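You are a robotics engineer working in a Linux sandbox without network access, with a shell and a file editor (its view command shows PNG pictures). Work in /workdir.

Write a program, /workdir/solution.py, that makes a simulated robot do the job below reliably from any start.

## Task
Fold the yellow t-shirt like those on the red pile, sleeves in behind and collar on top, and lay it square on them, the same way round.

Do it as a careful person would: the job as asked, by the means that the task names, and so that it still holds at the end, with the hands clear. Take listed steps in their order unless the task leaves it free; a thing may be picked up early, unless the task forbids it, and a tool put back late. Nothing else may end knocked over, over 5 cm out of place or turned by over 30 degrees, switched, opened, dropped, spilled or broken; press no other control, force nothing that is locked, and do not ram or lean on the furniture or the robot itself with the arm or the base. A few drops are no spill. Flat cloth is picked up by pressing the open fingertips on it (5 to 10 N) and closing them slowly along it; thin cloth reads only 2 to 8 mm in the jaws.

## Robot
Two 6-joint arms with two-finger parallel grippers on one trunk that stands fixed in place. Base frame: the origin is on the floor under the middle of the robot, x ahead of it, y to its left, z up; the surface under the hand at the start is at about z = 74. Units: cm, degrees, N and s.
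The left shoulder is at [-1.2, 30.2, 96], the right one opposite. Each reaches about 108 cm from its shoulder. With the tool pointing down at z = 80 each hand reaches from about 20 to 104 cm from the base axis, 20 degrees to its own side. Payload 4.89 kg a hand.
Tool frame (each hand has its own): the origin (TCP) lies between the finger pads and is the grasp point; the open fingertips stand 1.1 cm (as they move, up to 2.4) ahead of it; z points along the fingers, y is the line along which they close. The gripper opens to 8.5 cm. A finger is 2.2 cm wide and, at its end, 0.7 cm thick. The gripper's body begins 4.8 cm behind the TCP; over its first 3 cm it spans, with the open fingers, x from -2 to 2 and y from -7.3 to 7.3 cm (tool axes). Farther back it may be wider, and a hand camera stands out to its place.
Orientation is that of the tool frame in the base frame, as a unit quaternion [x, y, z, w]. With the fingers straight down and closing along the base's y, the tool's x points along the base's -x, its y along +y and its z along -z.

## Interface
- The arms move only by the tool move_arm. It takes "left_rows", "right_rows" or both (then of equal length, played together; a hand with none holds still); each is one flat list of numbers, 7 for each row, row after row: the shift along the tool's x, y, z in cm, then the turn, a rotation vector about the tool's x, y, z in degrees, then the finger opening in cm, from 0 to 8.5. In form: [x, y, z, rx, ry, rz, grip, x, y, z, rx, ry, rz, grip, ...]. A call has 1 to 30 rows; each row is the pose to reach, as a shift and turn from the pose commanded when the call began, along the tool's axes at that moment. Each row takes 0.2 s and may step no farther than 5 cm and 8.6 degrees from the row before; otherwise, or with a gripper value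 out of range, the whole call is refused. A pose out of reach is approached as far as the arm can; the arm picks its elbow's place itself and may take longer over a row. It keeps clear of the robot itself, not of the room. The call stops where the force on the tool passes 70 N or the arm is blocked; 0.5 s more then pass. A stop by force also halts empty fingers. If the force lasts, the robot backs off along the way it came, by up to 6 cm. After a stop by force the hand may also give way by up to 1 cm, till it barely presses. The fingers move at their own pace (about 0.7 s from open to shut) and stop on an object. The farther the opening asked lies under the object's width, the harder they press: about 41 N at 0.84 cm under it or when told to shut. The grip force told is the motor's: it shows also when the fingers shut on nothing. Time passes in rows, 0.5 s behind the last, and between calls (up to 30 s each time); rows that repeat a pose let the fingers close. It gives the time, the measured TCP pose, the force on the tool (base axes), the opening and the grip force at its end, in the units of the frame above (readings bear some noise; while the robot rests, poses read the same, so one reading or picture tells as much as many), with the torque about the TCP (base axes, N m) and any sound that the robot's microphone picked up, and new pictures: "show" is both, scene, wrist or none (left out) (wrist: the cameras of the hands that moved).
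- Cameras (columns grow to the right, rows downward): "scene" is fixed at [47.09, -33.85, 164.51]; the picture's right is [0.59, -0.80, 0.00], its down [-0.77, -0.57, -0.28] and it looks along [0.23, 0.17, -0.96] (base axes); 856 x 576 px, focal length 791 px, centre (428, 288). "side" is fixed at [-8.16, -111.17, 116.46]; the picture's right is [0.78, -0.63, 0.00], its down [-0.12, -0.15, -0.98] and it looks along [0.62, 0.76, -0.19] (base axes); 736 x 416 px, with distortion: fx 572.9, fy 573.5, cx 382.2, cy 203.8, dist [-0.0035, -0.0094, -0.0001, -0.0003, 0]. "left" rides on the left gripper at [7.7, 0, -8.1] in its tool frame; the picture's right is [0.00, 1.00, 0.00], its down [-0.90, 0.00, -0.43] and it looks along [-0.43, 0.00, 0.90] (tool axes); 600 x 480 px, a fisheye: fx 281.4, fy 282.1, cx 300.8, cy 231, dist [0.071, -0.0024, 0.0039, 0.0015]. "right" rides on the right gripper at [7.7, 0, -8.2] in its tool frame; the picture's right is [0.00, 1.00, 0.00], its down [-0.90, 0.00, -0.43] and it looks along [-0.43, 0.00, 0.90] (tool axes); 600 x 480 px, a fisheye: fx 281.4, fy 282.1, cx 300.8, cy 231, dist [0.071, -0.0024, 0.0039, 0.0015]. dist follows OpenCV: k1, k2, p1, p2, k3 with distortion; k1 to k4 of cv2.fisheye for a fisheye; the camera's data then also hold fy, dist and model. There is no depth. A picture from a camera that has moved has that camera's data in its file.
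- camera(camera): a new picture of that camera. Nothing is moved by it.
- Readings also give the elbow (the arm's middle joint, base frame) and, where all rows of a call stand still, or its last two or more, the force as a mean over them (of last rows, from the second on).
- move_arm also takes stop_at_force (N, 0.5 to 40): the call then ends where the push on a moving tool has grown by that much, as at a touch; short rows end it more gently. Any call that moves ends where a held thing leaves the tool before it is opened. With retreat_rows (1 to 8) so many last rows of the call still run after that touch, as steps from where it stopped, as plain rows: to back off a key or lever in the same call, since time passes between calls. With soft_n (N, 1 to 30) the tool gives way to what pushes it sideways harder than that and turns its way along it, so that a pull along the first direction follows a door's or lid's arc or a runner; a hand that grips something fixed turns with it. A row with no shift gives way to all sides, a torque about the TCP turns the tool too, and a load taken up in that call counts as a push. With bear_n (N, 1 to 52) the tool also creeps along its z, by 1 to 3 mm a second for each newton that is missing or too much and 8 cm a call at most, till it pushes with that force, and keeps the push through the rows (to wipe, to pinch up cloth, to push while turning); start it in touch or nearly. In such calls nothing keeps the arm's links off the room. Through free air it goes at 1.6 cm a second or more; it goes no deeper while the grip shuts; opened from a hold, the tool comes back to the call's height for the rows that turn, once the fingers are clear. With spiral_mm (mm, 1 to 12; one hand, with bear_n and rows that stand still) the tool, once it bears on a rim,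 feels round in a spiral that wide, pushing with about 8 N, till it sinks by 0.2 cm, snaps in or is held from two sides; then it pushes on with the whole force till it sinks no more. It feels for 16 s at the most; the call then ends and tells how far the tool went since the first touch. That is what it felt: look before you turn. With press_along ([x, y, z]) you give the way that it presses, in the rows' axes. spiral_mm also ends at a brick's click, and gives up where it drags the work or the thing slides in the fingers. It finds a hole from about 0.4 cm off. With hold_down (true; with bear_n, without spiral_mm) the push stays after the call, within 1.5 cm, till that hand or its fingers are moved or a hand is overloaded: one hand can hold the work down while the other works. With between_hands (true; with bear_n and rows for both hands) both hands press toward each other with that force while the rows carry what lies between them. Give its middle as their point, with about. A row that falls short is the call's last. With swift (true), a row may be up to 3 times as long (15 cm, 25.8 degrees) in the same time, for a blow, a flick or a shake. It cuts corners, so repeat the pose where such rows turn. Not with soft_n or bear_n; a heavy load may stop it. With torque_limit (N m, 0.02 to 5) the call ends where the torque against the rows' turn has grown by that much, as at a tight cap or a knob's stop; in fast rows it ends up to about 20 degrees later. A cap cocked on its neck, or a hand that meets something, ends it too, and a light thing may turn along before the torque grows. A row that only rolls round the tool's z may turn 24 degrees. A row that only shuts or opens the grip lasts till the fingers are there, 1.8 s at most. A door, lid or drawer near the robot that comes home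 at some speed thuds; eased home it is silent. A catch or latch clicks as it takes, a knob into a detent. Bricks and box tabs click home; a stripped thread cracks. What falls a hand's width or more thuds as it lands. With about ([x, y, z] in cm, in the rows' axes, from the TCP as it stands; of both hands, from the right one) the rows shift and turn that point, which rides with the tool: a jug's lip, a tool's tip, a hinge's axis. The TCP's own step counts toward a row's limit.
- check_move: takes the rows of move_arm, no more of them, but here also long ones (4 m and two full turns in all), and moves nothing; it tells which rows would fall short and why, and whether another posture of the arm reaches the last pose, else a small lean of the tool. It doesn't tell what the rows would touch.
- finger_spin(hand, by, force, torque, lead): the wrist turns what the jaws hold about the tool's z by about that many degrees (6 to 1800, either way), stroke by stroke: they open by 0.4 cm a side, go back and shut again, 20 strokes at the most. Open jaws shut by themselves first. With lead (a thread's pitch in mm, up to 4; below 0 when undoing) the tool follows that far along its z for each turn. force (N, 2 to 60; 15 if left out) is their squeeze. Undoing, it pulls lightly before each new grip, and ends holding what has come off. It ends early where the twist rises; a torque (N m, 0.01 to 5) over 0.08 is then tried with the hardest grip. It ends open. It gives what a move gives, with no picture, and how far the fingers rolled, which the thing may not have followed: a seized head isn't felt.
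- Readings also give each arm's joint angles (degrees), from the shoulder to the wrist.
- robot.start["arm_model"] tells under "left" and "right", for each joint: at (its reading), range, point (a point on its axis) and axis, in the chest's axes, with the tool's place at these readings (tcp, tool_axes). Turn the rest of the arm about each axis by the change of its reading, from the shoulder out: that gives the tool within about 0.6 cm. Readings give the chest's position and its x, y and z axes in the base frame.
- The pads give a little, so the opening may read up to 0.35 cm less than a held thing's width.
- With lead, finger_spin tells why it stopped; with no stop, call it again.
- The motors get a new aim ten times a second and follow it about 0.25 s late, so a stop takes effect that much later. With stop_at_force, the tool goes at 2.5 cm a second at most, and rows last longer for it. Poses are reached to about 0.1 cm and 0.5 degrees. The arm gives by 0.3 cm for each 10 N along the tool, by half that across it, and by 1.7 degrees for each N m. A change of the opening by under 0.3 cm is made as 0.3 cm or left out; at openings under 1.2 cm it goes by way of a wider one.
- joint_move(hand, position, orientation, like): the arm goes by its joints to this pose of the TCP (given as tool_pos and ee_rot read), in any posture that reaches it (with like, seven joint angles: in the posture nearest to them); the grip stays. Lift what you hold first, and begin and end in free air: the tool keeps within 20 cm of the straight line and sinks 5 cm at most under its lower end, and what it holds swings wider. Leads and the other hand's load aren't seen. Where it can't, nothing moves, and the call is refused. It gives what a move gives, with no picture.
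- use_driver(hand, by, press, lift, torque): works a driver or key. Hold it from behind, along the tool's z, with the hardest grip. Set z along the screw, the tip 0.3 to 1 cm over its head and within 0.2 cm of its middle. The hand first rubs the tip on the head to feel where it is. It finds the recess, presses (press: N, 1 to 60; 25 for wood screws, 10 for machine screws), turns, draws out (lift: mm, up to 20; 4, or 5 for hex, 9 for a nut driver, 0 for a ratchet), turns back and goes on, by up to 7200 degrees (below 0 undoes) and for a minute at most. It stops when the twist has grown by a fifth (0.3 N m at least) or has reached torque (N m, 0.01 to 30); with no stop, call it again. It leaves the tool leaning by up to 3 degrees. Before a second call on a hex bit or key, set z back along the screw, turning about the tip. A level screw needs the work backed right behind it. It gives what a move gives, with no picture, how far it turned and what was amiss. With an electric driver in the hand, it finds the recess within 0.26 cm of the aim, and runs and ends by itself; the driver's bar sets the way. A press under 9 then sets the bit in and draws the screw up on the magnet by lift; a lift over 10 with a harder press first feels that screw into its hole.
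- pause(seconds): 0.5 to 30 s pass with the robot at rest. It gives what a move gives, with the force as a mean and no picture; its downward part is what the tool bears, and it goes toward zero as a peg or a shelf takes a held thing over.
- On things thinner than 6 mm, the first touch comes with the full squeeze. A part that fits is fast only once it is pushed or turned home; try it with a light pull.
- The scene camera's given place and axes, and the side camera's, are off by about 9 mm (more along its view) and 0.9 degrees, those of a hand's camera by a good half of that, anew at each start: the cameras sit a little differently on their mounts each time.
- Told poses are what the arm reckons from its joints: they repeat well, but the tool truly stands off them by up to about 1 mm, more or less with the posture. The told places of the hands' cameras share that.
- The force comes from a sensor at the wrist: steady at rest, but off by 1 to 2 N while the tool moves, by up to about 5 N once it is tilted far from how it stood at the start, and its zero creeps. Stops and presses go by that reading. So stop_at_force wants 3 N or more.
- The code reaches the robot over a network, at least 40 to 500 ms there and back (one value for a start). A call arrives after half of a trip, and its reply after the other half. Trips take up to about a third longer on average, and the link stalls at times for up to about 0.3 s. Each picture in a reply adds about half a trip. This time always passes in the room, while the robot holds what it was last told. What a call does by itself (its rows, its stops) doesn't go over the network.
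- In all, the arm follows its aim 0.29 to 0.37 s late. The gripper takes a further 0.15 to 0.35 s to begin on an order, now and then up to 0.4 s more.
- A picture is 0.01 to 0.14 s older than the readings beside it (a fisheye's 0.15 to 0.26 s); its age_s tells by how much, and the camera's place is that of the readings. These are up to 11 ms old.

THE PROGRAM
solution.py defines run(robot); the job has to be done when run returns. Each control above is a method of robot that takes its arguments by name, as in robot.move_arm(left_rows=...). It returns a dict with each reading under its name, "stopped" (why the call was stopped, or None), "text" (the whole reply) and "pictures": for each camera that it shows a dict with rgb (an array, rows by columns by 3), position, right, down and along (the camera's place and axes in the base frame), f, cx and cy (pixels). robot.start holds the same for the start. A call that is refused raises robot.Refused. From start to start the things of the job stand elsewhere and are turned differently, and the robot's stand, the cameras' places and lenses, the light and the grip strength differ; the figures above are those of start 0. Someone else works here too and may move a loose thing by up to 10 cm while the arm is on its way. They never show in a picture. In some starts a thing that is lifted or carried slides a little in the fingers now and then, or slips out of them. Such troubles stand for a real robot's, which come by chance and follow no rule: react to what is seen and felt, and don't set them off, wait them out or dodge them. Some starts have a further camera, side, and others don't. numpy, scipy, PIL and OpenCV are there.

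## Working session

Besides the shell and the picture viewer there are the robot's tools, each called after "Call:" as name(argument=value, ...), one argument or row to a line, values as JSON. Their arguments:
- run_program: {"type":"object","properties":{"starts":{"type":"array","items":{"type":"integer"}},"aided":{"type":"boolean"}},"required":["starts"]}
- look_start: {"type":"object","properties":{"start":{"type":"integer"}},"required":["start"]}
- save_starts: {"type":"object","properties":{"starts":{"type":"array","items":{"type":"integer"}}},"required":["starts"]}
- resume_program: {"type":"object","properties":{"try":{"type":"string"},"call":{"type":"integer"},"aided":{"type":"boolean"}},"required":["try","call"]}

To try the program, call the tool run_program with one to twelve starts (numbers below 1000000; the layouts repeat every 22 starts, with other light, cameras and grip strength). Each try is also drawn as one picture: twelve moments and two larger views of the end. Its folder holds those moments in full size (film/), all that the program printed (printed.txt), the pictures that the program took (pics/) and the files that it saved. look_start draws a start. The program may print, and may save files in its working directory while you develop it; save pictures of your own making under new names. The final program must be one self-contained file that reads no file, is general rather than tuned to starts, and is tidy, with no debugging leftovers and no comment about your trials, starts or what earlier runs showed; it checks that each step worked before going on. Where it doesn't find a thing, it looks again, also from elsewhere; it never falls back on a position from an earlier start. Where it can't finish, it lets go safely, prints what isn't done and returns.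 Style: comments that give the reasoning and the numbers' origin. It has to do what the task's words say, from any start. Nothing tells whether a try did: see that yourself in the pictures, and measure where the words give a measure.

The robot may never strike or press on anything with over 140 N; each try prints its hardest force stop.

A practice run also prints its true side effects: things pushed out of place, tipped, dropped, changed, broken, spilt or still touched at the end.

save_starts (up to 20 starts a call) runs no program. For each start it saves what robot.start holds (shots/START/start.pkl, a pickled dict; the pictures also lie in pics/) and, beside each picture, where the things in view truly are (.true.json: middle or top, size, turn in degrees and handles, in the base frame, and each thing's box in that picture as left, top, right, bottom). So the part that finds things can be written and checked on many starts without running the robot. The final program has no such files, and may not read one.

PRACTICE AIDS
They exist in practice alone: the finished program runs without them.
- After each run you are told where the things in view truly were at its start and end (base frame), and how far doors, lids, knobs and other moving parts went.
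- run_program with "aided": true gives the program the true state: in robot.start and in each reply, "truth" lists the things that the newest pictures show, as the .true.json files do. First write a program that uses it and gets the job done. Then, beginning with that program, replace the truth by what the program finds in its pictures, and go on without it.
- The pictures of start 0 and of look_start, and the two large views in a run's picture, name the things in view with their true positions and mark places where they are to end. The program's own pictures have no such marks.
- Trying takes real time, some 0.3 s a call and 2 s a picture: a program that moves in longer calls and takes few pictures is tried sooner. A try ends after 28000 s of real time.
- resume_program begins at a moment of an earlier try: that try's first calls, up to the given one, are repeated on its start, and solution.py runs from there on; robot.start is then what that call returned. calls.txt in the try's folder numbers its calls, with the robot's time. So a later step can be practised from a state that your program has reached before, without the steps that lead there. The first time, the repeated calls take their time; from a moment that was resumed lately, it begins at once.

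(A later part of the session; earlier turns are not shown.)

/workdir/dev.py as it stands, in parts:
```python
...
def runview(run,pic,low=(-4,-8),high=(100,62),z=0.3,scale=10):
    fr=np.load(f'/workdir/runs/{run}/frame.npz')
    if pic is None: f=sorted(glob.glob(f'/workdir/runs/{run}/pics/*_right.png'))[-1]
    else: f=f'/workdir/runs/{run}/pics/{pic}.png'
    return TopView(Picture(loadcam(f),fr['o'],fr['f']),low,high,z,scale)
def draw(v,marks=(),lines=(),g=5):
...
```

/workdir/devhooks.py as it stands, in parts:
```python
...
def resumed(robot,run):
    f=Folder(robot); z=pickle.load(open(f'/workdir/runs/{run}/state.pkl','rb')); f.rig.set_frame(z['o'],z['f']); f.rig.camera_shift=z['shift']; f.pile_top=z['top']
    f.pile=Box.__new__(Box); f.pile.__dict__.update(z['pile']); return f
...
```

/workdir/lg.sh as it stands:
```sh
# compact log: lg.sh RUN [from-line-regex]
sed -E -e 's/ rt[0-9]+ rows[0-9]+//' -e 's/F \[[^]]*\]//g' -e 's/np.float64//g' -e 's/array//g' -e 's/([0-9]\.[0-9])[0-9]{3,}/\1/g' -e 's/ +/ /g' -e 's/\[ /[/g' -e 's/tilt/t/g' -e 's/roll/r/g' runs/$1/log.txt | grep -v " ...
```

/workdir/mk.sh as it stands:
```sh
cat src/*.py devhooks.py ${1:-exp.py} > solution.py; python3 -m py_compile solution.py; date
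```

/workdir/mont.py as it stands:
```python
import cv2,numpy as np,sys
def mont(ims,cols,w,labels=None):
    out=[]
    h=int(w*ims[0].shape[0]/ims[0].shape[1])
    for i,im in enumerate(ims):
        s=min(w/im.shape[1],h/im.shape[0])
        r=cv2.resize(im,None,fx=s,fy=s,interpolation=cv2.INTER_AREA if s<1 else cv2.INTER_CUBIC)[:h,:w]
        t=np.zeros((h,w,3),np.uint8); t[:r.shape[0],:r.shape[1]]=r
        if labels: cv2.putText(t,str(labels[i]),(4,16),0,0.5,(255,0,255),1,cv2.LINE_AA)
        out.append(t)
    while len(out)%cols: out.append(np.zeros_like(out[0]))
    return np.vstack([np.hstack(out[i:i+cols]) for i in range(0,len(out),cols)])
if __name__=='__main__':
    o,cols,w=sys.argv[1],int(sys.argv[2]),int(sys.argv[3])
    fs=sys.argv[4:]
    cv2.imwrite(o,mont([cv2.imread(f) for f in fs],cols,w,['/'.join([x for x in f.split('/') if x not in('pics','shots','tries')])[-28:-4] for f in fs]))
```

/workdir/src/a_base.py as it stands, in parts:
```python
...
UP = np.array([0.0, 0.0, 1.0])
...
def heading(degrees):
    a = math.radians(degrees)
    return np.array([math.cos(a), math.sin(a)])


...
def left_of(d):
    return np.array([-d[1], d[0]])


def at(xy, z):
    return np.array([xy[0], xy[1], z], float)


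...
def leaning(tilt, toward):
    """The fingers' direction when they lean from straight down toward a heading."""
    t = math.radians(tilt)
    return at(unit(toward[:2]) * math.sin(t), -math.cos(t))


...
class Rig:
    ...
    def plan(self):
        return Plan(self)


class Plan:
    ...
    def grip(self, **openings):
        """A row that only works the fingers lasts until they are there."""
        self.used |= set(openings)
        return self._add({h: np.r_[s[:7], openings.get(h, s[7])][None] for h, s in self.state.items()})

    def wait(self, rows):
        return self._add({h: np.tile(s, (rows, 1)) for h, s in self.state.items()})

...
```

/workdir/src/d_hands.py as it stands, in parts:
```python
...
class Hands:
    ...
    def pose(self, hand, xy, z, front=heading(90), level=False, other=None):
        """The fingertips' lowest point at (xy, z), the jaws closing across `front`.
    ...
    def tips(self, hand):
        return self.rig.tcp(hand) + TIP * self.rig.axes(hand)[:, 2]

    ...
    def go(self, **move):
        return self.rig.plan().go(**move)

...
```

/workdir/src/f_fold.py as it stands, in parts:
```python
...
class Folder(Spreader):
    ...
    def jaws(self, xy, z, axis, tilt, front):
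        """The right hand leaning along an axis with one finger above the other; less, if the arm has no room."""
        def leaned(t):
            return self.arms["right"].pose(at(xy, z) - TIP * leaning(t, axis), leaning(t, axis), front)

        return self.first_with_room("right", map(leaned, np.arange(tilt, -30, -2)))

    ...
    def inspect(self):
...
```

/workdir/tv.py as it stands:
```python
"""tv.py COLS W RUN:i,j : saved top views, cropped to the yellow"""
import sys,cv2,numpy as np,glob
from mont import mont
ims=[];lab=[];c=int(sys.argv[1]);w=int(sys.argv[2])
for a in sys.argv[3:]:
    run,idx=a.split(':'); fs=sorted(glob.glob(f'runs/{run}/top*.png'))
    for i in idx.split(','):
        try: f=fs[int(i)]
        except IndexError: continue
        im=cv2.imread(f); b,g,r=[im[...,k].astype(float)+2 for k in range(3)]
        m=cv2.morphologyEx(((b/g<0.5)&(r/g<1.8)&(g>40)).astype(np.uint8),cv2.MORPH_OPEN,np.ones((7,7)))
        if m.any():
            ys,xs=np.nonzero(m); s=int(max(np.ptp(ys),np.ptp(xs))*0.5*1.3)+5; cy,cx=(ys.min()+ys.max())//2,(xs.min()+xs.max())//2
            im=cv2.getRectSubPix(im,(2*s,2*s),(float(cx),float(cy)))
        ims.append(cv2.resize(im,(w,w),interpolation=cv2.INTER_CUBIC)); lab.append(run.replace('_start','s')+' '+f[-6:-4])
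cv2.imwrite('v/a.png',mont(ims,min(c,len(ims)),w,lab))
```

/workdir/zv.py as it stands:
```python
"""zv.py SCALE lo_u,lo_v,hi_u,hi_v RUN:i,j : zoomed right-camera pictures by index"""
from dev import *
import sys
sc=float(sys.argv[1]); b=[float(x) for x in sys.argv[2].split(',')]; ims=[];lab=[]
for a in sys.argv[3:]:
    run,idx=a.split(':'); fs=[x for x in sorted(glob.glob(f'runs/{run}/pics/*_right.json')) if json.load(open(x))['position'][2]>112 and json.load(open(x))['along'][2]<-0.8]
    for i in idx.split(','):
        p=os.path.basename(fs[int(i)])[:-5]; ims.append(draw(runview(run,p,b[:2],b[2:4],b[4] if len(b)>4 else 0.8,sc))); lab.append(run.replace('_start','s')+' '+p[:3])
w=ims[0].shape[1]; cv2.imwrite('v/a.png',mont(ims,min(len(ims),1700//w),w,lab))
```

View /workdir/v/a.png

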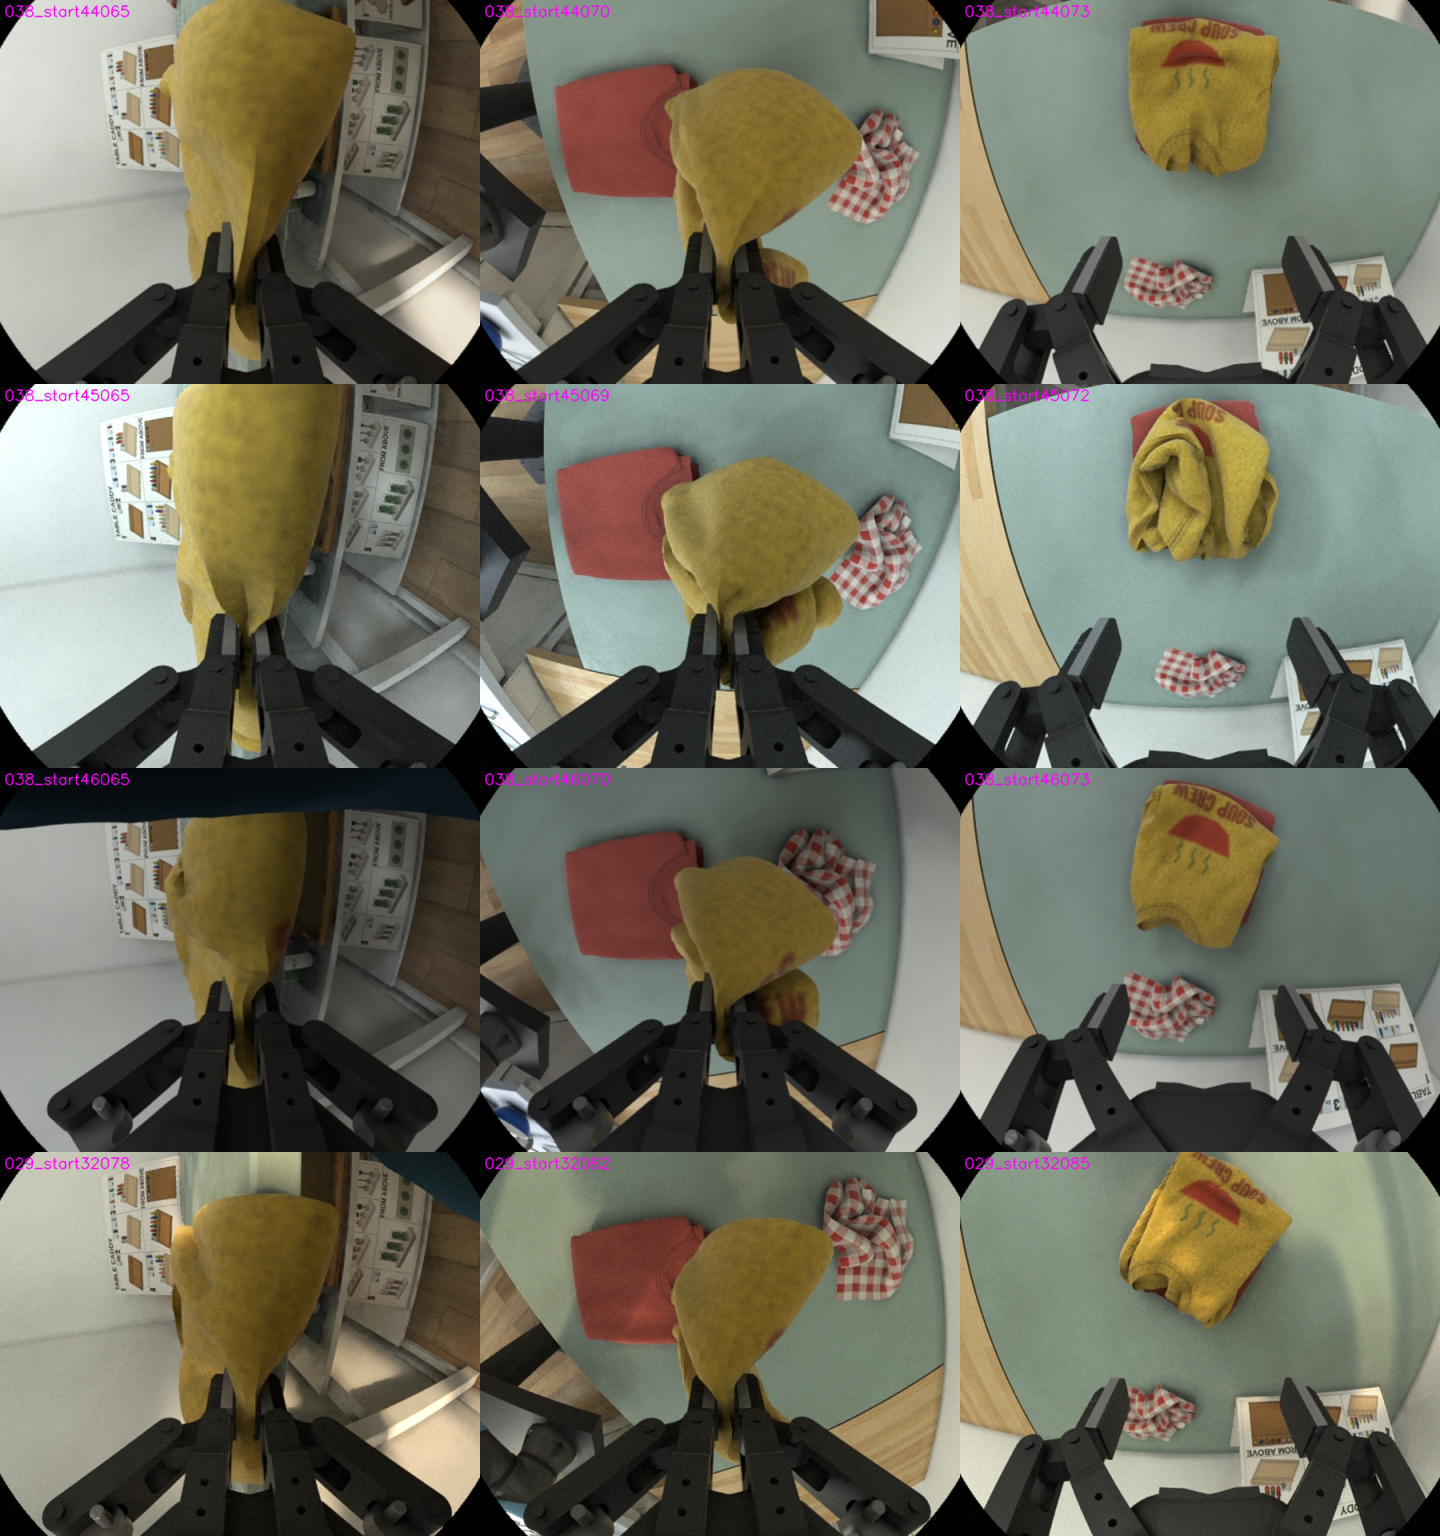

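```bash
cd /workdir; python3 - <<'EOF'
import glob,cv2,json,os
from dev import *
ims=[];lab=[]
for r,n in (('038_start48',8),('038_start44',1),('038_start46',1)):
    fs=sorted(glob.glob(f'runs/{r}/pics/*_left.png'))
    k=0
    for f in fs:
        c=json.load(open(f[:-4]+'.json'))
        if 100<c['position'][2]<112 and abs(c['position'][0]-70)<30 and c['position'][1]<-5 and k<n:
            ims.append(draw(runview(r,os.path.basename(f)[:-4],(12,-2),(62,62),0.3,6.6))); lab.append(r+f[-12:-9]); k+=1
cv2.imwrite('v/a.png',mont(ims,5,330,lab))
EOF
sh lg.sh 038_start48 200 xx | grep -A1 -E 'r \[2[23]\.[0-9]* [34]\.[0-9]* 6|r \[52' | grep truth | cat -n;  for s in 44 45 46; do sh lg.sh 038_start$s 200 xx | grep -A1 -E 'r \[2[23]\.[0-9]* [34]\.[0-9]* 6|r \[52' | grep truth | head -2; done
```

```text
     1	 truth [38.5 18.4 0.6] [33.1 18.9 0.2] [36.9 24.7 0.1] [20.8 16.7 0.7] [29.1 24.7 0.2] 0.2 82.0
     2	 truth [38.5 18.4 0.6] [33.1 18.9 0.2] [36.9 24.7 0.1] [20.8 16.7 0.7] [29.1 24.7 0.2] 0.2 82.0
     3	 truth [29. 7.2 30.5] [21.8 7.5 51.2] [20.1 6.6 46.6] [25.9 -3.6 21.1] [19. -0.3 35.4] 0.12 141.1
     4	 truth [44.8 31.5 0.2] [55. 55.6 4.7] [52.2 54.5 0.1] [41. 17.6 0.4] [36.1 44.2 0.2] 0.32 95.4
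     5	 truth [12.3 -0.6 26.7] [24.6 8.4 8. ] [23.6 4.9 12.9] [22.8 4.3 63.4] [14.5 3.3 37.9] 0.11 138.5
     6	 truth [32.5 31.7 2.3] [31.7 20.6 0.2] [33.6 19.7 2.4] [52.5 56.2 17.7] [38.3 43.3 2.7] 0.34 92.6
     7	 truth [26.8 4.9 9.3] [14. 3.5 27.7] [23.1 4.5 61.3] [18.7 8.9 11.9] [28.9 8.3 37.3] 0.1 138.3
     8	 truth [32.7 15. 0.2] [32.6 35.9 2.6] [52.8 55.5 15.8] [29.3 26. 2.4] [49. 39.4 0.2] 0.43 92.5
     9	 truth [23.9 4. 62.8] [18. 11.3 32.8] [23.8 7.4 7.6] [20.8 4.4 26. ] [22.4 4.3 14.5] 0.09 138.5
    10	 truth [52.9 54.8 17.3] [36.9 45.7 0.3] [30.4 15.3 0.1] [36.7 30.3 1. ] [33.7 19.9 1.2] 0.35 92.3
    11	 truth [52.9 54.8 17.3] [36.9 45.7 0.3] [30.6 15.6 0.7] [36.7 30.3 1. ] [33.5 20. 1.2] 0.35 92.4
    12	 truth [22.2 4.3 64.2] [16.2 5.3 34.5] [28.4 -3.1 8.8] [24.2 0.1 27.2] [28.7 -3.2 16.6] 0.09 138.6
    13	 truth [22.3 3.2 32.4] [22.3 4.1 62.8] [23.2 -0.6 24.4] [24.7 8.9 8.4] [18.9 1.2 15.4] 0.12 138.2
    14	 truth [42.4 37.5 1.3] [52.8 56.2 17.3] [38.2 26.6 2.1] [35.2 27.1 0.3] [27.1 24.8 1.6] 0.34 92.8
    15	 truth [26. -1.7 16.9] [28.8 9.1 14.5] [22. -4.6 35. ] [16.9 -0.5 45.5] [24.3 1.8 62.9] 0.11 139.2
    16	 truth [36.8 18.4 3.3] [36.7 25.5 0.2] [41.5 33.7 3.4] [44. 46.8 2. ] [51.6 52.7 18.2] 0.28 93.8
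    17	 truth [23.8 2. 60.6] [24.1 -3.2 35.7] [25. 7.1 11.3] [14.7 3.6 28.4] [24.6 11.1 16.3] 0.11 138.3
    18	 truth [51.4 53.5 15.4] [47. 40.9 0.2] [34.5 21.2 0.1] [30.8 38.9 1.9] [35.7 27.3 0.2] 0.35 92.3
    19	 truth [30.8 7.8 25. ] [25.1 9.3 9.9] [20.3 -2.4 16.4] [23.7 2.3 62.9] [17.9 4.3 43. ] 0.12 138.3
    20	 truth [44.3 27.3 0.2] [33.8 26.2 0.2] [31.2 18.9 0.4] [51.5 54.5 17.3] [39.8 44.8 3.8] 0.33 92.7
    21	 truth [25.2 3. 9.1] [23. 12.8 26.2] [23.3 4. 63. ] [14.8 8.7 13.1] [20.3 -1.4 38.6] 0.1 138.8
    22	 truth [14.1 6.2 26.5] [27.2 2.9 9.5] [16.3 12.2 11.9] [23.3 4.3 63.1] [27.8 8.3 37.4] 0.13 138.2
    23	 truth [30.2 35.6 1.6] [37.6 21.3 0.1] [23.7 25.1 0.2] [53. 56. 17.4] [46.6 41. 0.2] 0.35 92.5
    24	 truth [26.6 8.4 9.2] [21.7 4. 26.5] [23.7 4.3 63.3] [13.2 3. 12.5] [24. 6.7 36.7] 0.11 138.0
    25	 truth [31.8 24.2 0.6] [50.3 28.6 0.2] [52.7 55.5 17.4] [21.7 25. 1.5] [45.1 37.5 3.9] 0.36 91.8
 truth [26.9 5. 23.5] [20.9 -0.6 7.5] [27.6 7.2 11.8] [22.9 3.6 63.7] [18.4 4.4 36.6] 0.14 137.9
 truth [37.9 27.1 0.6] [31.8 6.8 1.2] [31.4 19.5 0.2] [52.8 55.9 17.9] [40. 45.1 0.3] 0.46 92.3
 truth [28.6 1.3 24.1] [21.2 0. 7.7] [28.5 5.4 12.1] [22.6 4. 63.6] [17.6 5.4 37.1] 0.13 138.4
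 truth [39.9 24.9 2. ] [33.9 6.6 1.1] [34. 20.4 0.2] [52.6 56.5 17.7] [37.5 45.9 0.4] 0.44 92.5
 truth [26.6 3.5 23.8] [23.8 1. 7.7] [30.5 7.1 12.9] [23.1 4.2 64.2] [21.9 6.9 37.4] 0.13 138.2
```

View /workdir/v/a.png

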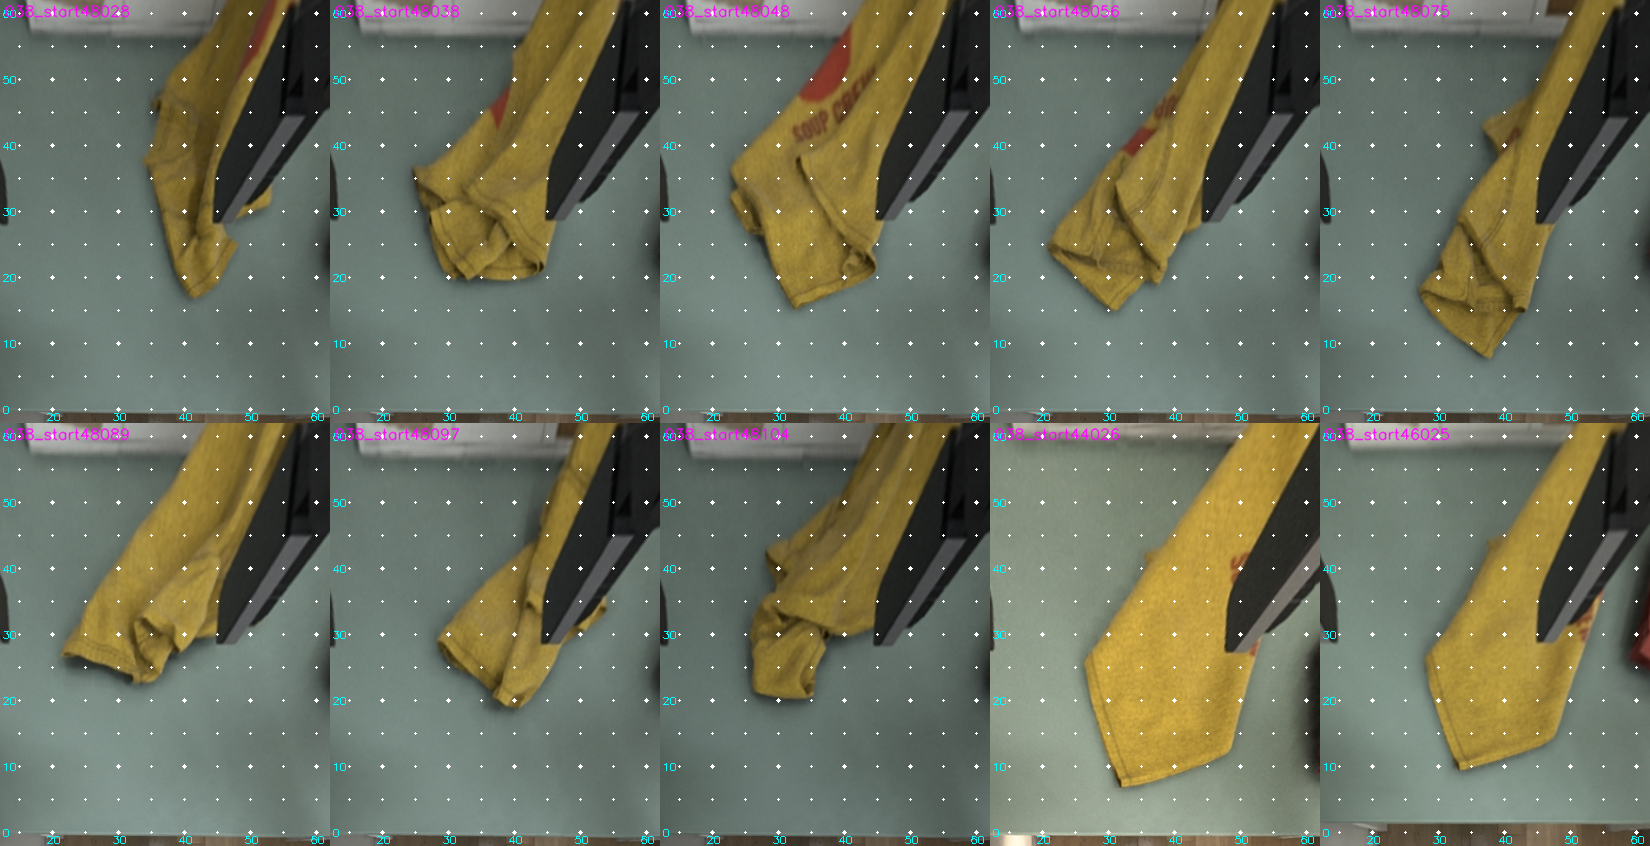

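```bash
cd /workdir; sed -n '/def trail/,/return tip, length/p' runs/020_start27/solution.py; for r in 020_start25 020_start27 020_start32; do echo $r; sh lg.sh $r 200 xx | grep -B4 -E '^trail' | cut -c1-150 | head -24; done; grep -l '^trail' runs/*/log.txt
```

```text
    def trail(self):
        """Hang the shirt from the right hand and draw it out; returns the trailing corner and its distance."""
        here = self.tips("right")[:2]
        # The corner lands within the left hand's reach, and the shirt passes to the left of the pile.
        start, way = np.array([26.0, 6.0]), heading(60)
        middle = np.array([32.0, 18.0])   # should the shirt slip, it falls well inside the table
        high = self.DIAGONAL + 8
        self.run(self.go(right=[self.pose("right", here, self.ground(here) + 12, self.front("right")),
                                self.pose("right", (here + middle) / 2, 40, heading(150)),
                                self.pose("right", middle, high - 3, heading(150)),
                                self.pose("right", start + 2 * way, high, heading(150))], ease=6))
        self.run(self.go(right=[self.pose("right", start + 8 * way, high - 10, heading(150)),
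                                self.pose("right", start + 34 * way, 28, heading(110)),
                                self.pose("right", start + (self.DIAGONAL + 3) * way, 14)],
                         left=[self.parked(), self.pose("left", start + (4, -14), 28),
                               self.pose("left", start + (3, 0), 24)], ease=3).wait(1), look=True)
        view = self.view("left", start + 12 * way, 28)
        ring = view.outline(view.shirt())
        tip = min(find_tips(ring), key=lambda t: t.place @ way)
        length = norm(self.tips("right") - at(tip.place, 0))
        log("trail", tip.place, tip.out, tip.turn, length)  # DEV
        return tip, length
020_start25
t58.9 l [36. -26.1 26.1] t0 r-2 w8.52 r [27.3 7.6 61.5] t15 r11 w0.32 
 truth [27.6 8.9 23.2] [28.1 6.6 7.3] [32.5 6.9 11.9] [26.9 7.9 63. ] [23.6 11.4 37.4] 0.13 137.3
t64.1 l [29.1 6. 24.1] t5 r-6 w8.52 r [54.4 55.2 13.9] t0 r-11 w0.32 
 truth [39. 27.5 2. ] [30. 9.1 0.3] [39.7 19.7 0.2] [54.5 56. 15.2] [44.2 41.2 0.3] 0.37 89.7
trail [30.5 8. ] [-0.5 -0.9] 84.2 54.6
020_start27
t53.5 l [36. -26. 26.] t0 r-1 w8.53 r [26.7 8.1 61.7] t11 r10 w0.40 
 truth [30.1 6.5 20.3] [26.5 10.5 14.9] [28.8 2.3 31.4] [25.8 1.1 45.9] [28.5 5.3 59. ] 0.11 138.4
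t58.7 l [29. 5.9 24. ] t5 r-6 w8.53 r [54.2 55.3 14. ] t0 r-11 w0.40 
 truth [40.2 21.4 1.6] [33.5 22.7 0.2] [45. 31. 3.4] [45.8 43.7 3.3] [53.3 51.3 12. ] 0.33 91.0
trail [32.8 22.9] [-0.8 -0.6] 79.9 41.3
--
t81.7 l [36. -26. 26.1] t0 r-1 w8.53 r [27.4 8. 61.5] t12 r10 w0.40 
 truth [21.5 12.4 30.4] [26.5 8.3 61.6] [34. 4.2 25.2] [28.8 -3.9 6.5] [21.6 14.7 13.5] 0.12 137.1
t87.0 l [29.1 6. 23.9] t5 r-5 w8.53 r [54.1 55.3 13.9] t0 r-11 w0.40 
 truth [36.6 34.8 3. ] [54.1 56.3 13.9] [47.2 32.4 2. ] [45.8 4. 0.3] [27.7 23.6 0.9] 0.42 89.5
trail [47.5 3.8] [0.4 -0.9] 75.6 53.7
--
t128.8 l [36. -26. 25.9] t0 r-2 w8.53 r [26.9 7.7 61.9] t12 r10 w0.40 
 truth [20.2 8.7 8.1] [28.7 9. 24.5] [26.5 8.1 62.3] [32.3 4.7 11.1] [30.2 13.1 36.2] 0.1 137.7
t134.1 l [29.1 6. 24.1] t5 r-6 w8.53 r [54.5 55.3 14.2] t0 r-11 w0.40 
 truth [24.5 19.9 0.2] [38.9 28.7 0.4] [54.6 55.9 14.4] [35.1 13.5 0.1] [48.1 37. 0.2] 0.37 89.7
trail [23.3 18.3] [-0.9 -0.5] 82.9 50.4
--
t194.6 l [36. -26. 26.] t0 r-2 w8.48 r [26.7 7.9 61.6] t11 r10 w0.44 
 truth [26. 8.4 62.3] [21.8 2. 33.8] [29.9 2.9 10.9] [20.8 10.5 32.6] [29.4 11.2 20.2] 0.09 138.6
t199.8 l [29. 6. 24.1] t5 r-6 w8.48 r [54.3 55.4 14. ] t0 r-11 w0.44 
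 truth [54.3 56.4 14.5] [37. 36.2 0.2] [38.1 12.4 0.3] [44.9 41.8 0.1] [37.9 24.8 0.2] 0.27 91.1
trail [37.6 12. ] [-0.3 -1. ] 89.9 48.5
--
020_start32
t56.8 l [36. -26. 26.] t0 r-1 w8.52 r [26.9 7.8 61.6] t11 r10 w0.41 
 truth [30.3 7. 22.9] [24.1 5.4 7. ] [34.8 10.1 12. ] [26.7 8.1 62.6] [27.3 9.7 36. ] 0.13 137.2
t62.0 l [29. 6. 23.9] t5 r-5 w8.52 r [54.4 55.3 14. ] t0 r-11 w0.41 
 truth [39.4 25.6 2.1] [25.4 10.6 0.2] [39.1 20.7 0.1] [54.4 55.8 14.8] [45.4 38.6 0.2] 0.48 89.6
trail [26.2 10.7] [-0.6 -0.8] 83.2 54.5
runs/007_start0/log.txt
runs/007_start12/log.txt
runs/007_start23/log.txt
runs/020_start25/log.txt
runs/020_start27/log.txt
runs/020_start32/log.txt
runs/030_start32/log.txt
runs/038_start44/log.txt
runs/038_start45/log.txt
runs/038_start46/log.txt
runs/038_start48/log.txt
```

```bash
cd /workdir; cat runs/038_start45/calls.txt | cut -c1-100 | tail -24; sh lg.sh 038_start45 200 xx | sed -n '/^layout \[28/,/^packet/p' | cut -c1-190; cat runs/038_start45/pics/000_scene.json; ls runs/038_start45/pics | head
```

```text
27 103.5 s move_arm
28 113.1 s move_arm
29 117.5 s move_arm
30 120.2 s move_arm
31 123.5 s move_arm
32 133.5 s move_arm
33 137.3 s move_arm
34 139.8 s move_arm
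35 143.0 s move_arm
36 150.3 s move_arm
37 153.5 s move_arm
38 157.2 s move_arm
39 159.6 s move_arm
40 163.5 s move_arm
41 166.4 s move_arm
42 170.3 s move_arm
43 176.4 s move_arm
44 179.1 s move_arm
45 182.8 s move_arm
46 189.6 s move_arm
47 190.7 s move_arm
48 194.2 s move_arm
49 197.4 s move_arm
50 201.0 s move_arm
layout [28.7 5.7] 91.8 0.4 {-1: (1.5), 1: (1.1)} {-1: (27.0), 1: (26.3)} False 1766.4
t113.1 l [43.7 7.8 0.3] t3 r3 w0.24 r [52.6 40. 0.3] t0 r-15 w0.32 
 truth [43.9 6. 0.7] [12.4 4.1 0.8] [2.9 39.6 1.1] [52.6 40.3 0.1] [28.2 51.1 0.4] 0.93 76.8
fold {'left': (([43.4, 7.8]), ([-0., 1.])), 'right': (([52.6, 40. ]), ([-0., 1.]))} {'left': (4.0), 'right': (12.7)} {'left': 0.0, 'right': (-1.0)} 8.0
t117.5 l [43.3 7.7 0.8] t2 r3 w0.24 r [35.2 40.5 0.7] t0 r-28 w0.28 
 truth [43.5 6. 1.1] [18.7 4.9 0.8] [9.8 40.3 1. ] [35.3 40.7 0.5] [35. 51.8 0.3] 0.76 77.3
t120.2 l [38. 7.6 8.7] t3 r0 w2.56 r [29.8 40.3 8.5] t0 r-31 w2.48 
 truth [42.9 6.5 1.9] [18.7 4.9 0.8] [10.1 40.4 1. ] [34.2 41.1 1.6] [35.3 51.8 0.3] 0.77 77.3
t123.5 l [36. -26. 26.1] t0 r-4 w8.52 r [35.1 26. 50.1] t3 r-35 w8.52 
 truth [42.9 6.5 1.9] [18.7 4.9 0.8] [10.1 40.4 1. ] [34.2 41.1 1.6] [35.3 51.8 0.3] 0.77 77.3
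layout [34.2 5.8] 89.5 {-1: (0.8)} {-1: (26.0)} {'left': (12.6), 'right': (12.7)} {'left': (9.5), 'right': (11.0)}
t133.5 l [19.2 7. 0.3] t0 r-14 w0.40 r [9.7 40.2 0.8] t33 r-45 w0.24 
 truth [41.5 6.1 1.6] [18.6 4.9 1. ] [9.7 40.6 0.7] [33.9 40.9 1.6] [34.7 51.6 0.3] 0.76 77.3
fold {'left': (([19.1, 6.9]), ([0., 1.])), 'right': (([9.9, 40.2]), ([0., 1.]))} {'left': (6.6), 'right': (13.1)} {'left': 0.0, 'right': (0.2)} 0.0
t137.3 l [32.4 6.8 0.6] t0 r-6 w0.40 r [36.2 39.8 0.9] t0 r-29 w0.24 
 truth [41.5 6.1 1.6] [31.8 4.7 1.4] [36.3 40.2 0.6] [34.4 40.9 0.7] [34.8 51.7 0.3] 0.55 77.9
t139.8 l [37.8 6.8 8.6] t0 r-2 w2.48 r [41.7 39.8 8.9] t0 r-25 w2.52 
 truth [41.3 6.1 1.3] [32.9 4.6 1.9] [36. 40. 1.3] [33.8 40.9 0.8] [34.3 51.7 0.3] 0.55 77.5
t143.0 l [36. -26.1 25.9] t0 r-4 w8.52 r [34.8 25.9 50. ] t2 r-36 w8.52 
 truth [41.3 6.1 1.3] [32.9 4.6 1.9] [36. 40. 1.3] [33.8 40.9 0.8] [34.3 51.7 0.3] 0.55 77.5
strip [35.5 29.1] 93.8 21.7 47.8 1.4 -2.3
t150.3 l [27.8 6.7 0.4] t0 r-94 w0.44 r [43.2 6.9 0.4] t3 r54 w0.48 
 truth [41.5 7. 2.2] [32.4 4.3 2.3] [36. 39.9 1.3] [33.8 40.7 0.8] [34.4 51.6 0.3] 0.54 77.4
half {'left': (([27.8, 6.5]), ([1. , 0.1])), 'right': (([43.4, 6.8]), ([-1. , -0.1]))} [36.2 18.9] {'left': (17.8), 'right': (18.5)}
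t153.5 l [29.4 -18.2 19.6] t0 r-96 w0.44 r [45.2 -18. 19.6] t2 r29 w0.44 
 truth [43.4 -17.9 21.4] [34.7 -18.1 22.2] [37.4 6.4 1.4] [35.2 7.2 0.8] [35.7 18.3 0.3] 0.46 96.1
t157.2 l [27.5 10.7 3.2] t5 r-94 w0.44 r [43. 12.4 3. ] t3 r56 w0.44 
 truth [41.1 12.4 4.8] [32.4 12.8 5.3] [37.3 6.3 1.3] [35.2 7.1 0.8] [35.7 18.1 0.3] 0.28 79.2
t159.6 l [27.2 14.2 11.4] t14 r-94 w2.52 r [42.7 16. 11. ] t0 r58 w2.56 
 truth [40.8 17.4 0.9] [31.3 17.1 0.6] [37.3 6.3 1.3] [35.2 7.1 0.8] [35.6 18.2 0.3] 0.28 77.8
t163.5 l [30.1 -48.1 33.6] t0 r-18 w8.52 r [45. 15.1 29.9] t0 r-34 w8.52 
 truth [40.8 17.4 0.9] [31.3 17.1 0.6] [37.3 6.3 1.3] [35.2 7.1 0.8] [35.6 18.2 0.3] 0.28 77.8
t166.4 l [30.1 -48.1 33.7] t0 r-19 w8.52 r [79.8 24. 27.7] t0 r8 w8.52 
 truth [40.8 17.4 0.9] [31.3 17.1 0.6] [37.3 6.3 1.3] [35.2 7.1 0.8] [35.6 18.2 0.3] 0.28 77.8
pile 3.6 [79.8 18.1] 97.9 21.0 23.8
t170.3 l [30.1 -48.1 33.7] t0 r-19 w8.52 r [25.9 10.1 36. ] t0 r-50 w8.52 
 truth [40.8 17.4 0.9] [31.3 17.1 0.6] [37.3 6.3 1.3] [35.2 7.1 0.8] [35.6 18.2 0.3] 0.28 77.8
packet [35.9 7.8] 92.7 23.3 21.9 0.7 edge 0.4 2.9 19.0
{"position": [77.92, -24.32, 163.85], "right": [0.071, 0.9975, 0.0], "down": [0.965, -0.0687, -0.2533], "along": [-0.2526, 0.018, -0.9674], "f": 791.3, "cx": 428.0, "cy": 288.0, "age_s": 0.025}000_left.json
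000_left.png
000_right.json
000_right.png
000_scene.json
000_scene.png
000_side.json
000_side.png
001_right.json
001_right.png
```

```bash
cd /workdir; for s in 44 46; do sh lg.sh 038_start$s 200 xx | sed -n '/^third/,/^packet/p' | tail -34 | cut -c1-190 | awk '/truth/{if($0==p)next;p=$0}1' | grep -v 'l \[3[0-9.]* -[24]'; done; python3 tv.py 6 280 038_start44:9,10,11 038_start45:9,10,11 038_start46:9,10,11; python3 zv.py 9 2,-2,62,56 038_start44:-6,-5,-4  038_start45:-6,-5,-4 038_start46:-6,-5,-4
```

```text
t113.1 l [41.1 5.2 0.7] t0 r0 w0.35 r [35.5 37.9 0.7] t0 r-30 w0.32 
 truth [41. 3.7 1.7] [17.3 3.4 0.8] [9.8 39.7 1.3] [36.8 37.8 0.7] [35.4 49.7 0.3] 0.74 76.7
t116.6 l [35.7 5.4 8.7] t0 r-3 w2.49 r [30.1 37.9 8.5] t0 r-33 w2.52 
 truth [39.9 3.7 1.2] [17.3 3.4 0.8] [9.8 39.7 1.3] [35.4 37.7 1.9] [35.4 49.7 0.3] 0.74 76.6
layout [32.9 3.6] 87.3 {-1: (0.5)} {-1: (25.6)} {'left': (11.8), 'right': (12.4)} {'left': (9.3), 'right': (10.8)}
t129.7 l [17.7 5.3 0.6] t24 r-6 w0.32 r [10.4 40. 0.6] t26 r-46 w0.23 
 truth [38.9 3.6 1.2] [17.9 3.8 1.8] [10.3 39.8 0.9] [34.9 37.6 2. ] [34.6 49.7 0.3] 0.74 76.7
fold {'left': (([17.6, 5.4]), ([-0.1, 1. ])), 'right': (([10.4, 40.2]), ([0., 1.]))} {'left': (6.5), 'right': (12.9)} {'left': 0.0, 'right': (1.6)} 0.0
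t133.2 l [30.5 4.6 0.7] t0 r2 w0.32 r [36.1 37.4 0.9] t0 r-30 w0.23 
 truth [39.7 3.4 1.2] [30.5 3.8 2.4] [35.9 37.4 1.2] [35.7 37.5 0.5] [34.7 49.9 0.3] 0.55 77.8
t136.9 l [35.9 4.5 8.5] t0 r5 w2.52 r [41.5 37.2 8.7] t0 r-27 w2.44 
 truth [39.2 3.2 1.2] [32.2 3.6 1. ] [38.1 36.7 1.8] [35. 37.4 1.3] [34.3 49.9 0.3] 0.54 77.2
strip [34.1 26.7] 88.4 21.3 48.2 0.7 -1.8
t145.7 l [26.4 4.1 0.4] t0 r-99 w0.43 r [41.5 4.2 0.4] t6 r48 w0.32 
 truth [39.7 5. 2.7] [32.2 3.1 1.9] [38.1 35.9 1.9] [35.2 36.7 1.3] [34.6 49.3 0.3] 0.54 77.3
half {'left': (([26.4, 3.8]), ([1., -0.])), 'right': (([41.7, 4. ]), ([-1., 0.]))} [33.9 18.4] {'left': (19.5), 'right': (18.9)}
t148.9 l [25.8 -19.2 19.6] t0 r-103 w0.43 r [41.1 -19. 19.7] t5 r23 w0.32 
 truth [39.2 -18.3 21.9] [31.7 -19.3 21.2] [37.1 3.9 1.9] [34.1 4.6 1.3] [33.3 17.3 0.3] 0.43 95.8
t152.7 l [26.6 13.2 3.2] t11 r-99 w0.43 r [42. 12.2 2.9] t3 r53 w0.32 
 truth [40.1 13.2 4.9] [32.7 14. 4.7] [37.1 3.6 1.8] [34.1 4.6 1.2] [33.3 17.2 0.3] 0.27 79.2
t155.1 l [26.6 16.8 11.6] t24 r-98 w2.52 r [42.1 15.8 10.9] t0 r54 w2.52 
 truth [40.1 17. 1.8] [32. 17.1 1.6] [37.1 3.6 1.8] [34.1 4.6 1.2] [33.3 17.2 0.3] 0.27 78.6
pile 4.1 [70.8 18.4] 87.4 20.6 23.4
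packet [33.7 6.7] 87.9 22.0 22.2 0.5 edge 0.1 3.8 18.3
t112.0 l [39.1 3.6 0.8] t0 r-5 w0.41 r [34.6 37. 0.8] t0 r-35 w0.36 
 truth [39.1 2.1 0.7] [16.9 2.8 0.7] [10.4 39.1 2.1] [35. 38.2 0.5] [35.9 48.3 0.2] 0.71 77.2
t115.8 l [33.7 3.9 8.6] t0 r-9 w2.48 r [29.1 37.3 8.6] t0 r-39 w2.48 
 truth [37.5 2.3 1.8] [17.3 2.2 0.7] [10.5 39. 2. ] [32.4 38.2 2. ] [35.9 48.3 0.2] 0.72 77.2
layout [32.6 1.3] 85.6 {-1: (0.8)} {-1: (25.5)} {'left': (10.0), 'right': (9.9)} {'left': (8.9), 'right': (10.4)}
t128.9 l [17.9 4.2 0.6] t24 r-11 w0.41 r [11. 38.8 0.8] t33 r-39 w0.27 
 truth [36.4 2.3 1.7] [17.9 2.3 1. ] [11. 39.4 1.3] [31.5 38. 2. ] [34.7 48.1 0.2] 0.71 76.7
fold {'left': (([17.9, 4.1]), ([-0.1, 1. ])), 'right': (([11.3, 38.9]), ([-0.1, 1. ]))} {'left': (6.1), 'right': (12.2)} {'left': 0.0, 'right': (1.4)} 0.0
t132.7 l [30. 3.1 1. ] t0 r-2 w0.36 r [35.5 35.6 1. ] t0 r-26 w0.27 
 truth [36.9 2. 1.7] [30.1 1.5 2. ] [35.5 36.3 1.1] [33. 37.6 1.8] [34.7 48.1 0.2] 0.48 77.9
t135.7 l [35.4 2.8 8.8] t0 r0 w2.48 r [40.9 35.1 8.9] t0 r-23 w2.48 
 truth [36.9 2. 1.7] [30.6 1.1 2.7] [38.5 35.1 1.8] [32.7 37.8 1.6] [34.7 48.1 0.2] 0.48 77.6
strip [34.2 25. ] 89.9 18.1 46.3 1.8 -1.3
t148.8 l [27.4 3.3 0.5] t0 r-100 w0.56 r [39.8 3.4 0.5] t12 r45 w0.36 
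 truth [37.3 2. 1.6] [28.9 2. 3.1] [38.5 34.4 1.9] [32.7 37.3 1.6] [34.7 47.7 0.2] 0.48 77.6
half {'left': (([27.5, 3. ]), ([1., -0.])), 'right': (([40. , 3.1]), ([-1., 0.]))} [34.2 17.4] {'left': (18.5), 'right': (18.3)}
t151.8 l [27.5 -18.3 19.5] t1 r-104 w0.32 r [39.9 -18.2 19.8] t11 r23 w0.36 
 truth [37.8 -19.4 21.1] [29.9 -19.9 21.7] [39. 4.6 1.8] [33.2 7.4 1.6] [35. 18. 0.2] 0.4 95.8
t155.7 l [27.4 12. 3.3] t9 r-99 w0.32 r [40. 11.8 3.2] t12 r51 w0.36 
 truth [37.6 10.6 4.7] [30.1 10.5 5.2] [39. 4.3 1.6] [33.2 7.6 1.4] [34.9 18. 0.2] 0.25 79.4
t157.9 l [27.4 15.7 11.6] t18 r-99 w2.52 r [40. 15.4 11.3] t8 r52 w2.48 
 truth [38.5 18.2 1. ] [30.8 18. 0.5] [39. 4.3 1.6] [33.1 7.5 1.5] [34.9 18. 0.2] 0.25 78.4
pile 3.9 [70.4 32.5] 74.1 19.8 22.4
packet [34.7 7.1] 87.9 19.1 21.9 1.0 edge 0.3 3.3 18.4
```

View /workdir/v/a.png

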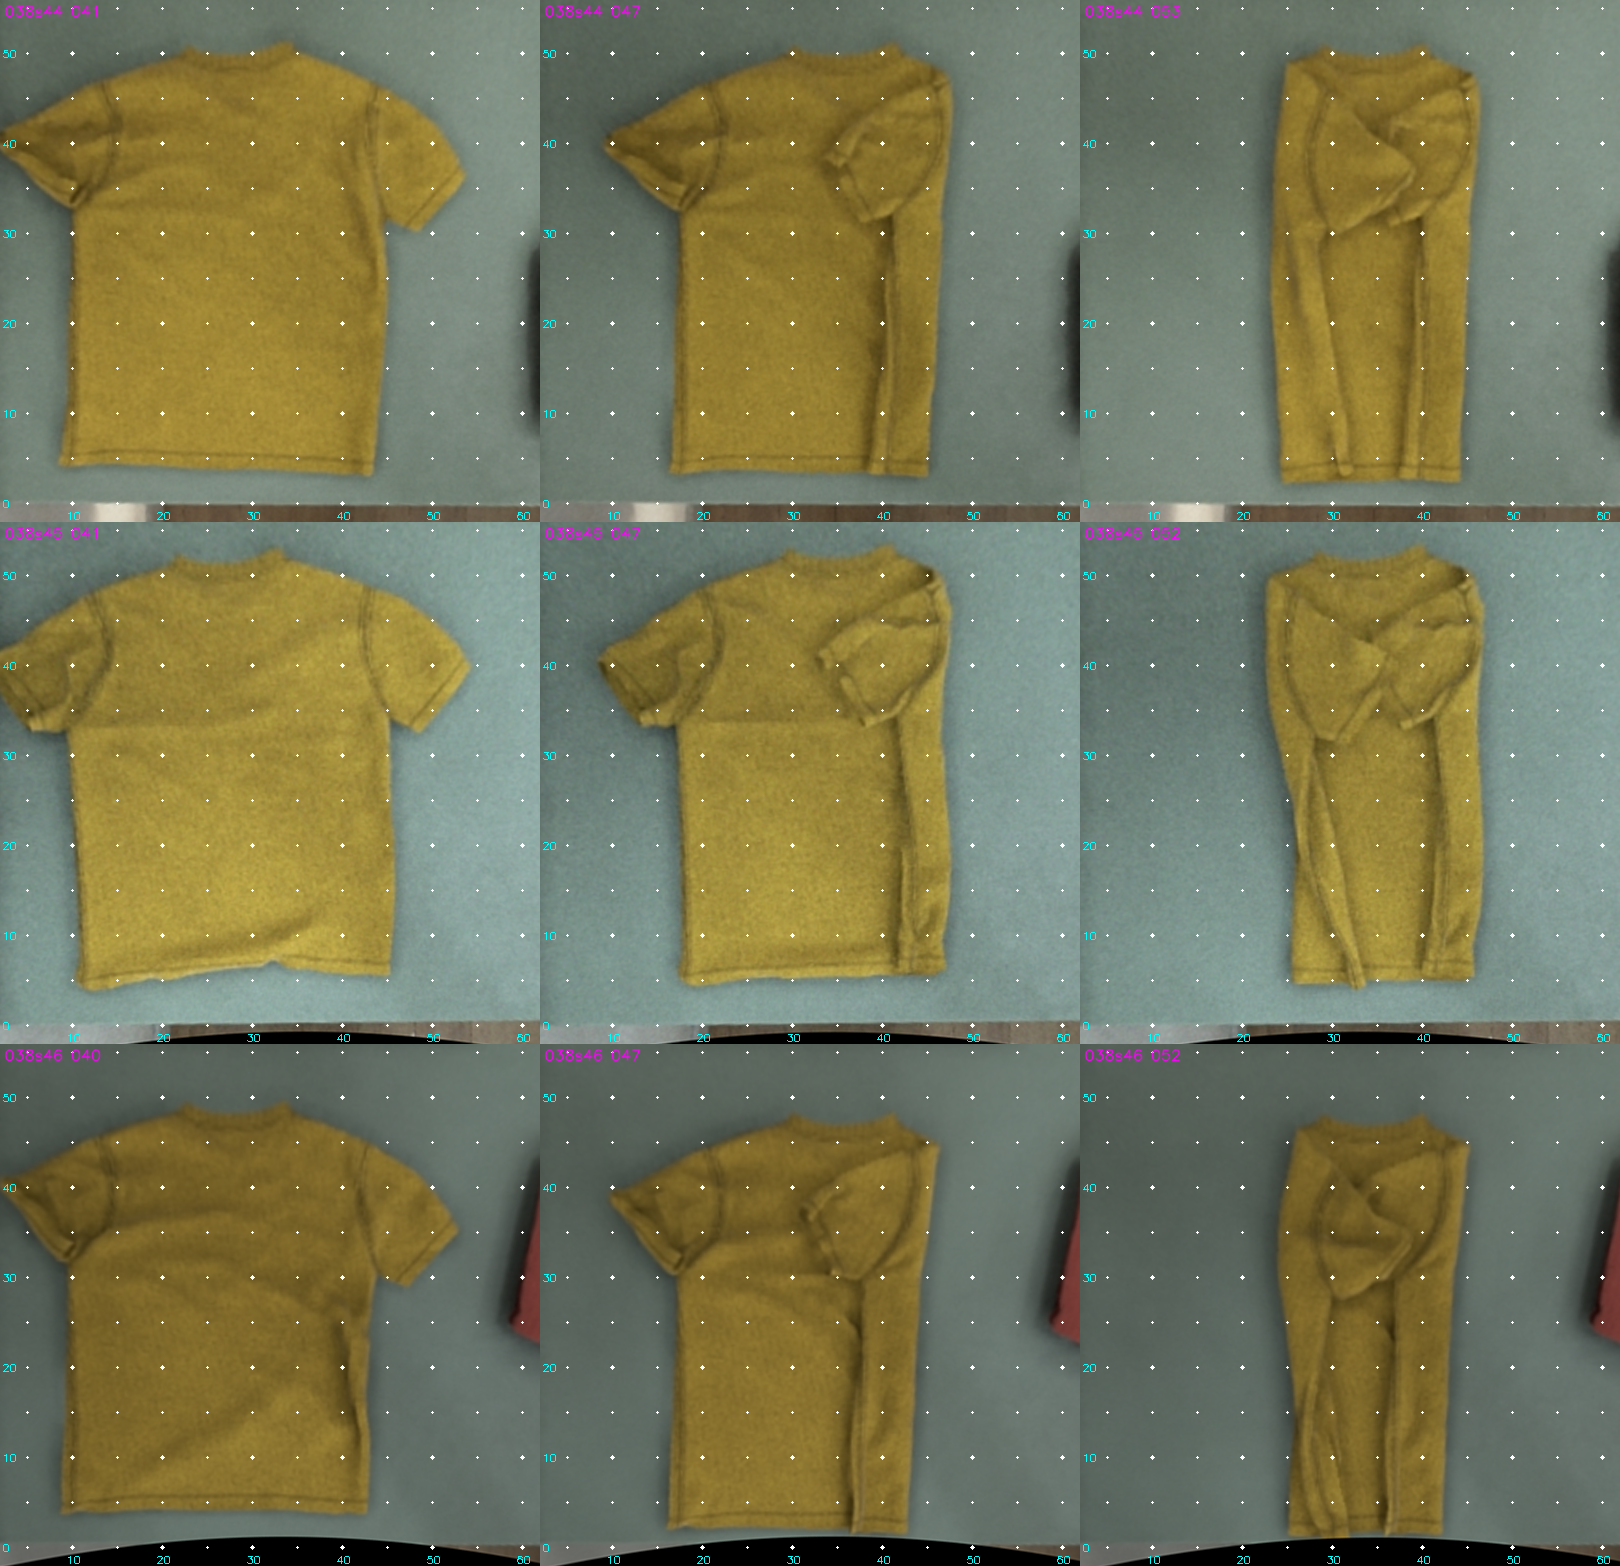

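```bash
cd /workdir; cat > exp.py <<'EOF'
TRIES=1
def snap(f,robot):
    robot.camera(camera='right'); robot.camera(camera='left')
def run(robot):
    f=resumed(robot,'038_start45'); self=f
    hang=19.0; axis=heading(93.4); side=left_of(axis); spot=f.tips('right')[:2]
    self.run(self.go(right=[self.jaws(spot + 0.8 * hang * (1 - math.cos(a)) * axis, (hang + 5) * math.sin(a), axis, tilt, side)
                                for a, tilt in zip(np.radians([20, 45, 70, 90]), (62, 50, 42, 40))], speed=18, ease=3))
    here=f.tips('right')
    L=f.arms['left'].pose(np.array([here[0]-2,-22,18.]),leaning(65,heading(90)),UP*-1+at(heading(90),0))
    L=f.arms['left'].pose(np.array([here[0]-22,-12,22.]),leaning(50,heading(60)),at(heading(60),0)*-1)
    for t in (40,20,0,40,60):
        self.run(self.go(right=self.jaws(here[:2],here[2],axis,t,side),ease=3).wait(2)); robot.camera(camera='right'); robot.camera(camera='side')
    self.run(self.go(right=self.jaws(here[:2],here[2],axis,35,side),ease=3))
    pile, top = self.pile, self.pile_top
    def above(run, z, tilt):
        return self.jaws(pile.centre + pile.axis * (pile.length / 2 - 0.6 - hang + run), top + z, pile.axis, tilt, -left_of(pile.axis))
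    hover = above(hang + 3, hang + 4, 0)
    halfway = self.pose("right", (self.tips("right")[:2] + hover[:2]) / 2, top + hang + 5)
    self.run(self.go(right=[halfway, hover], ease=6).wait(2), look=True)
    for t in (20,40,55):
        self.run(self.go(right=above(hang + 1, hang + 3, t),ease=3).wait(2)); robot.camera(camera='right'); robot.camera(camera='side')
    path = [above(run * (hang + 3), 1.5 + z * hang, tilt)
                for run, z, tilt in ((0.78, 0.78, 55), (0.55, 0.58, 55), (0.27, 0.33, 55), (0, 0, 50))]
    for p in path:
        self.run(self.go(right=p, speed=14, ease=2)); robot.camera(camera='right'); robot.camera(camera='side')
    depth = pile.length + 2 - hang
    self.run(self.rig.plan().grip(right=3.0).go(right=[above(-depth - 1, 3, 44), above(-depth - 3, 12, 20)], speed=12))
    f.inspect()
EOF
sh mk.sh
```

```text
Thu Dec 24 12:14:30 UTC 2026
```

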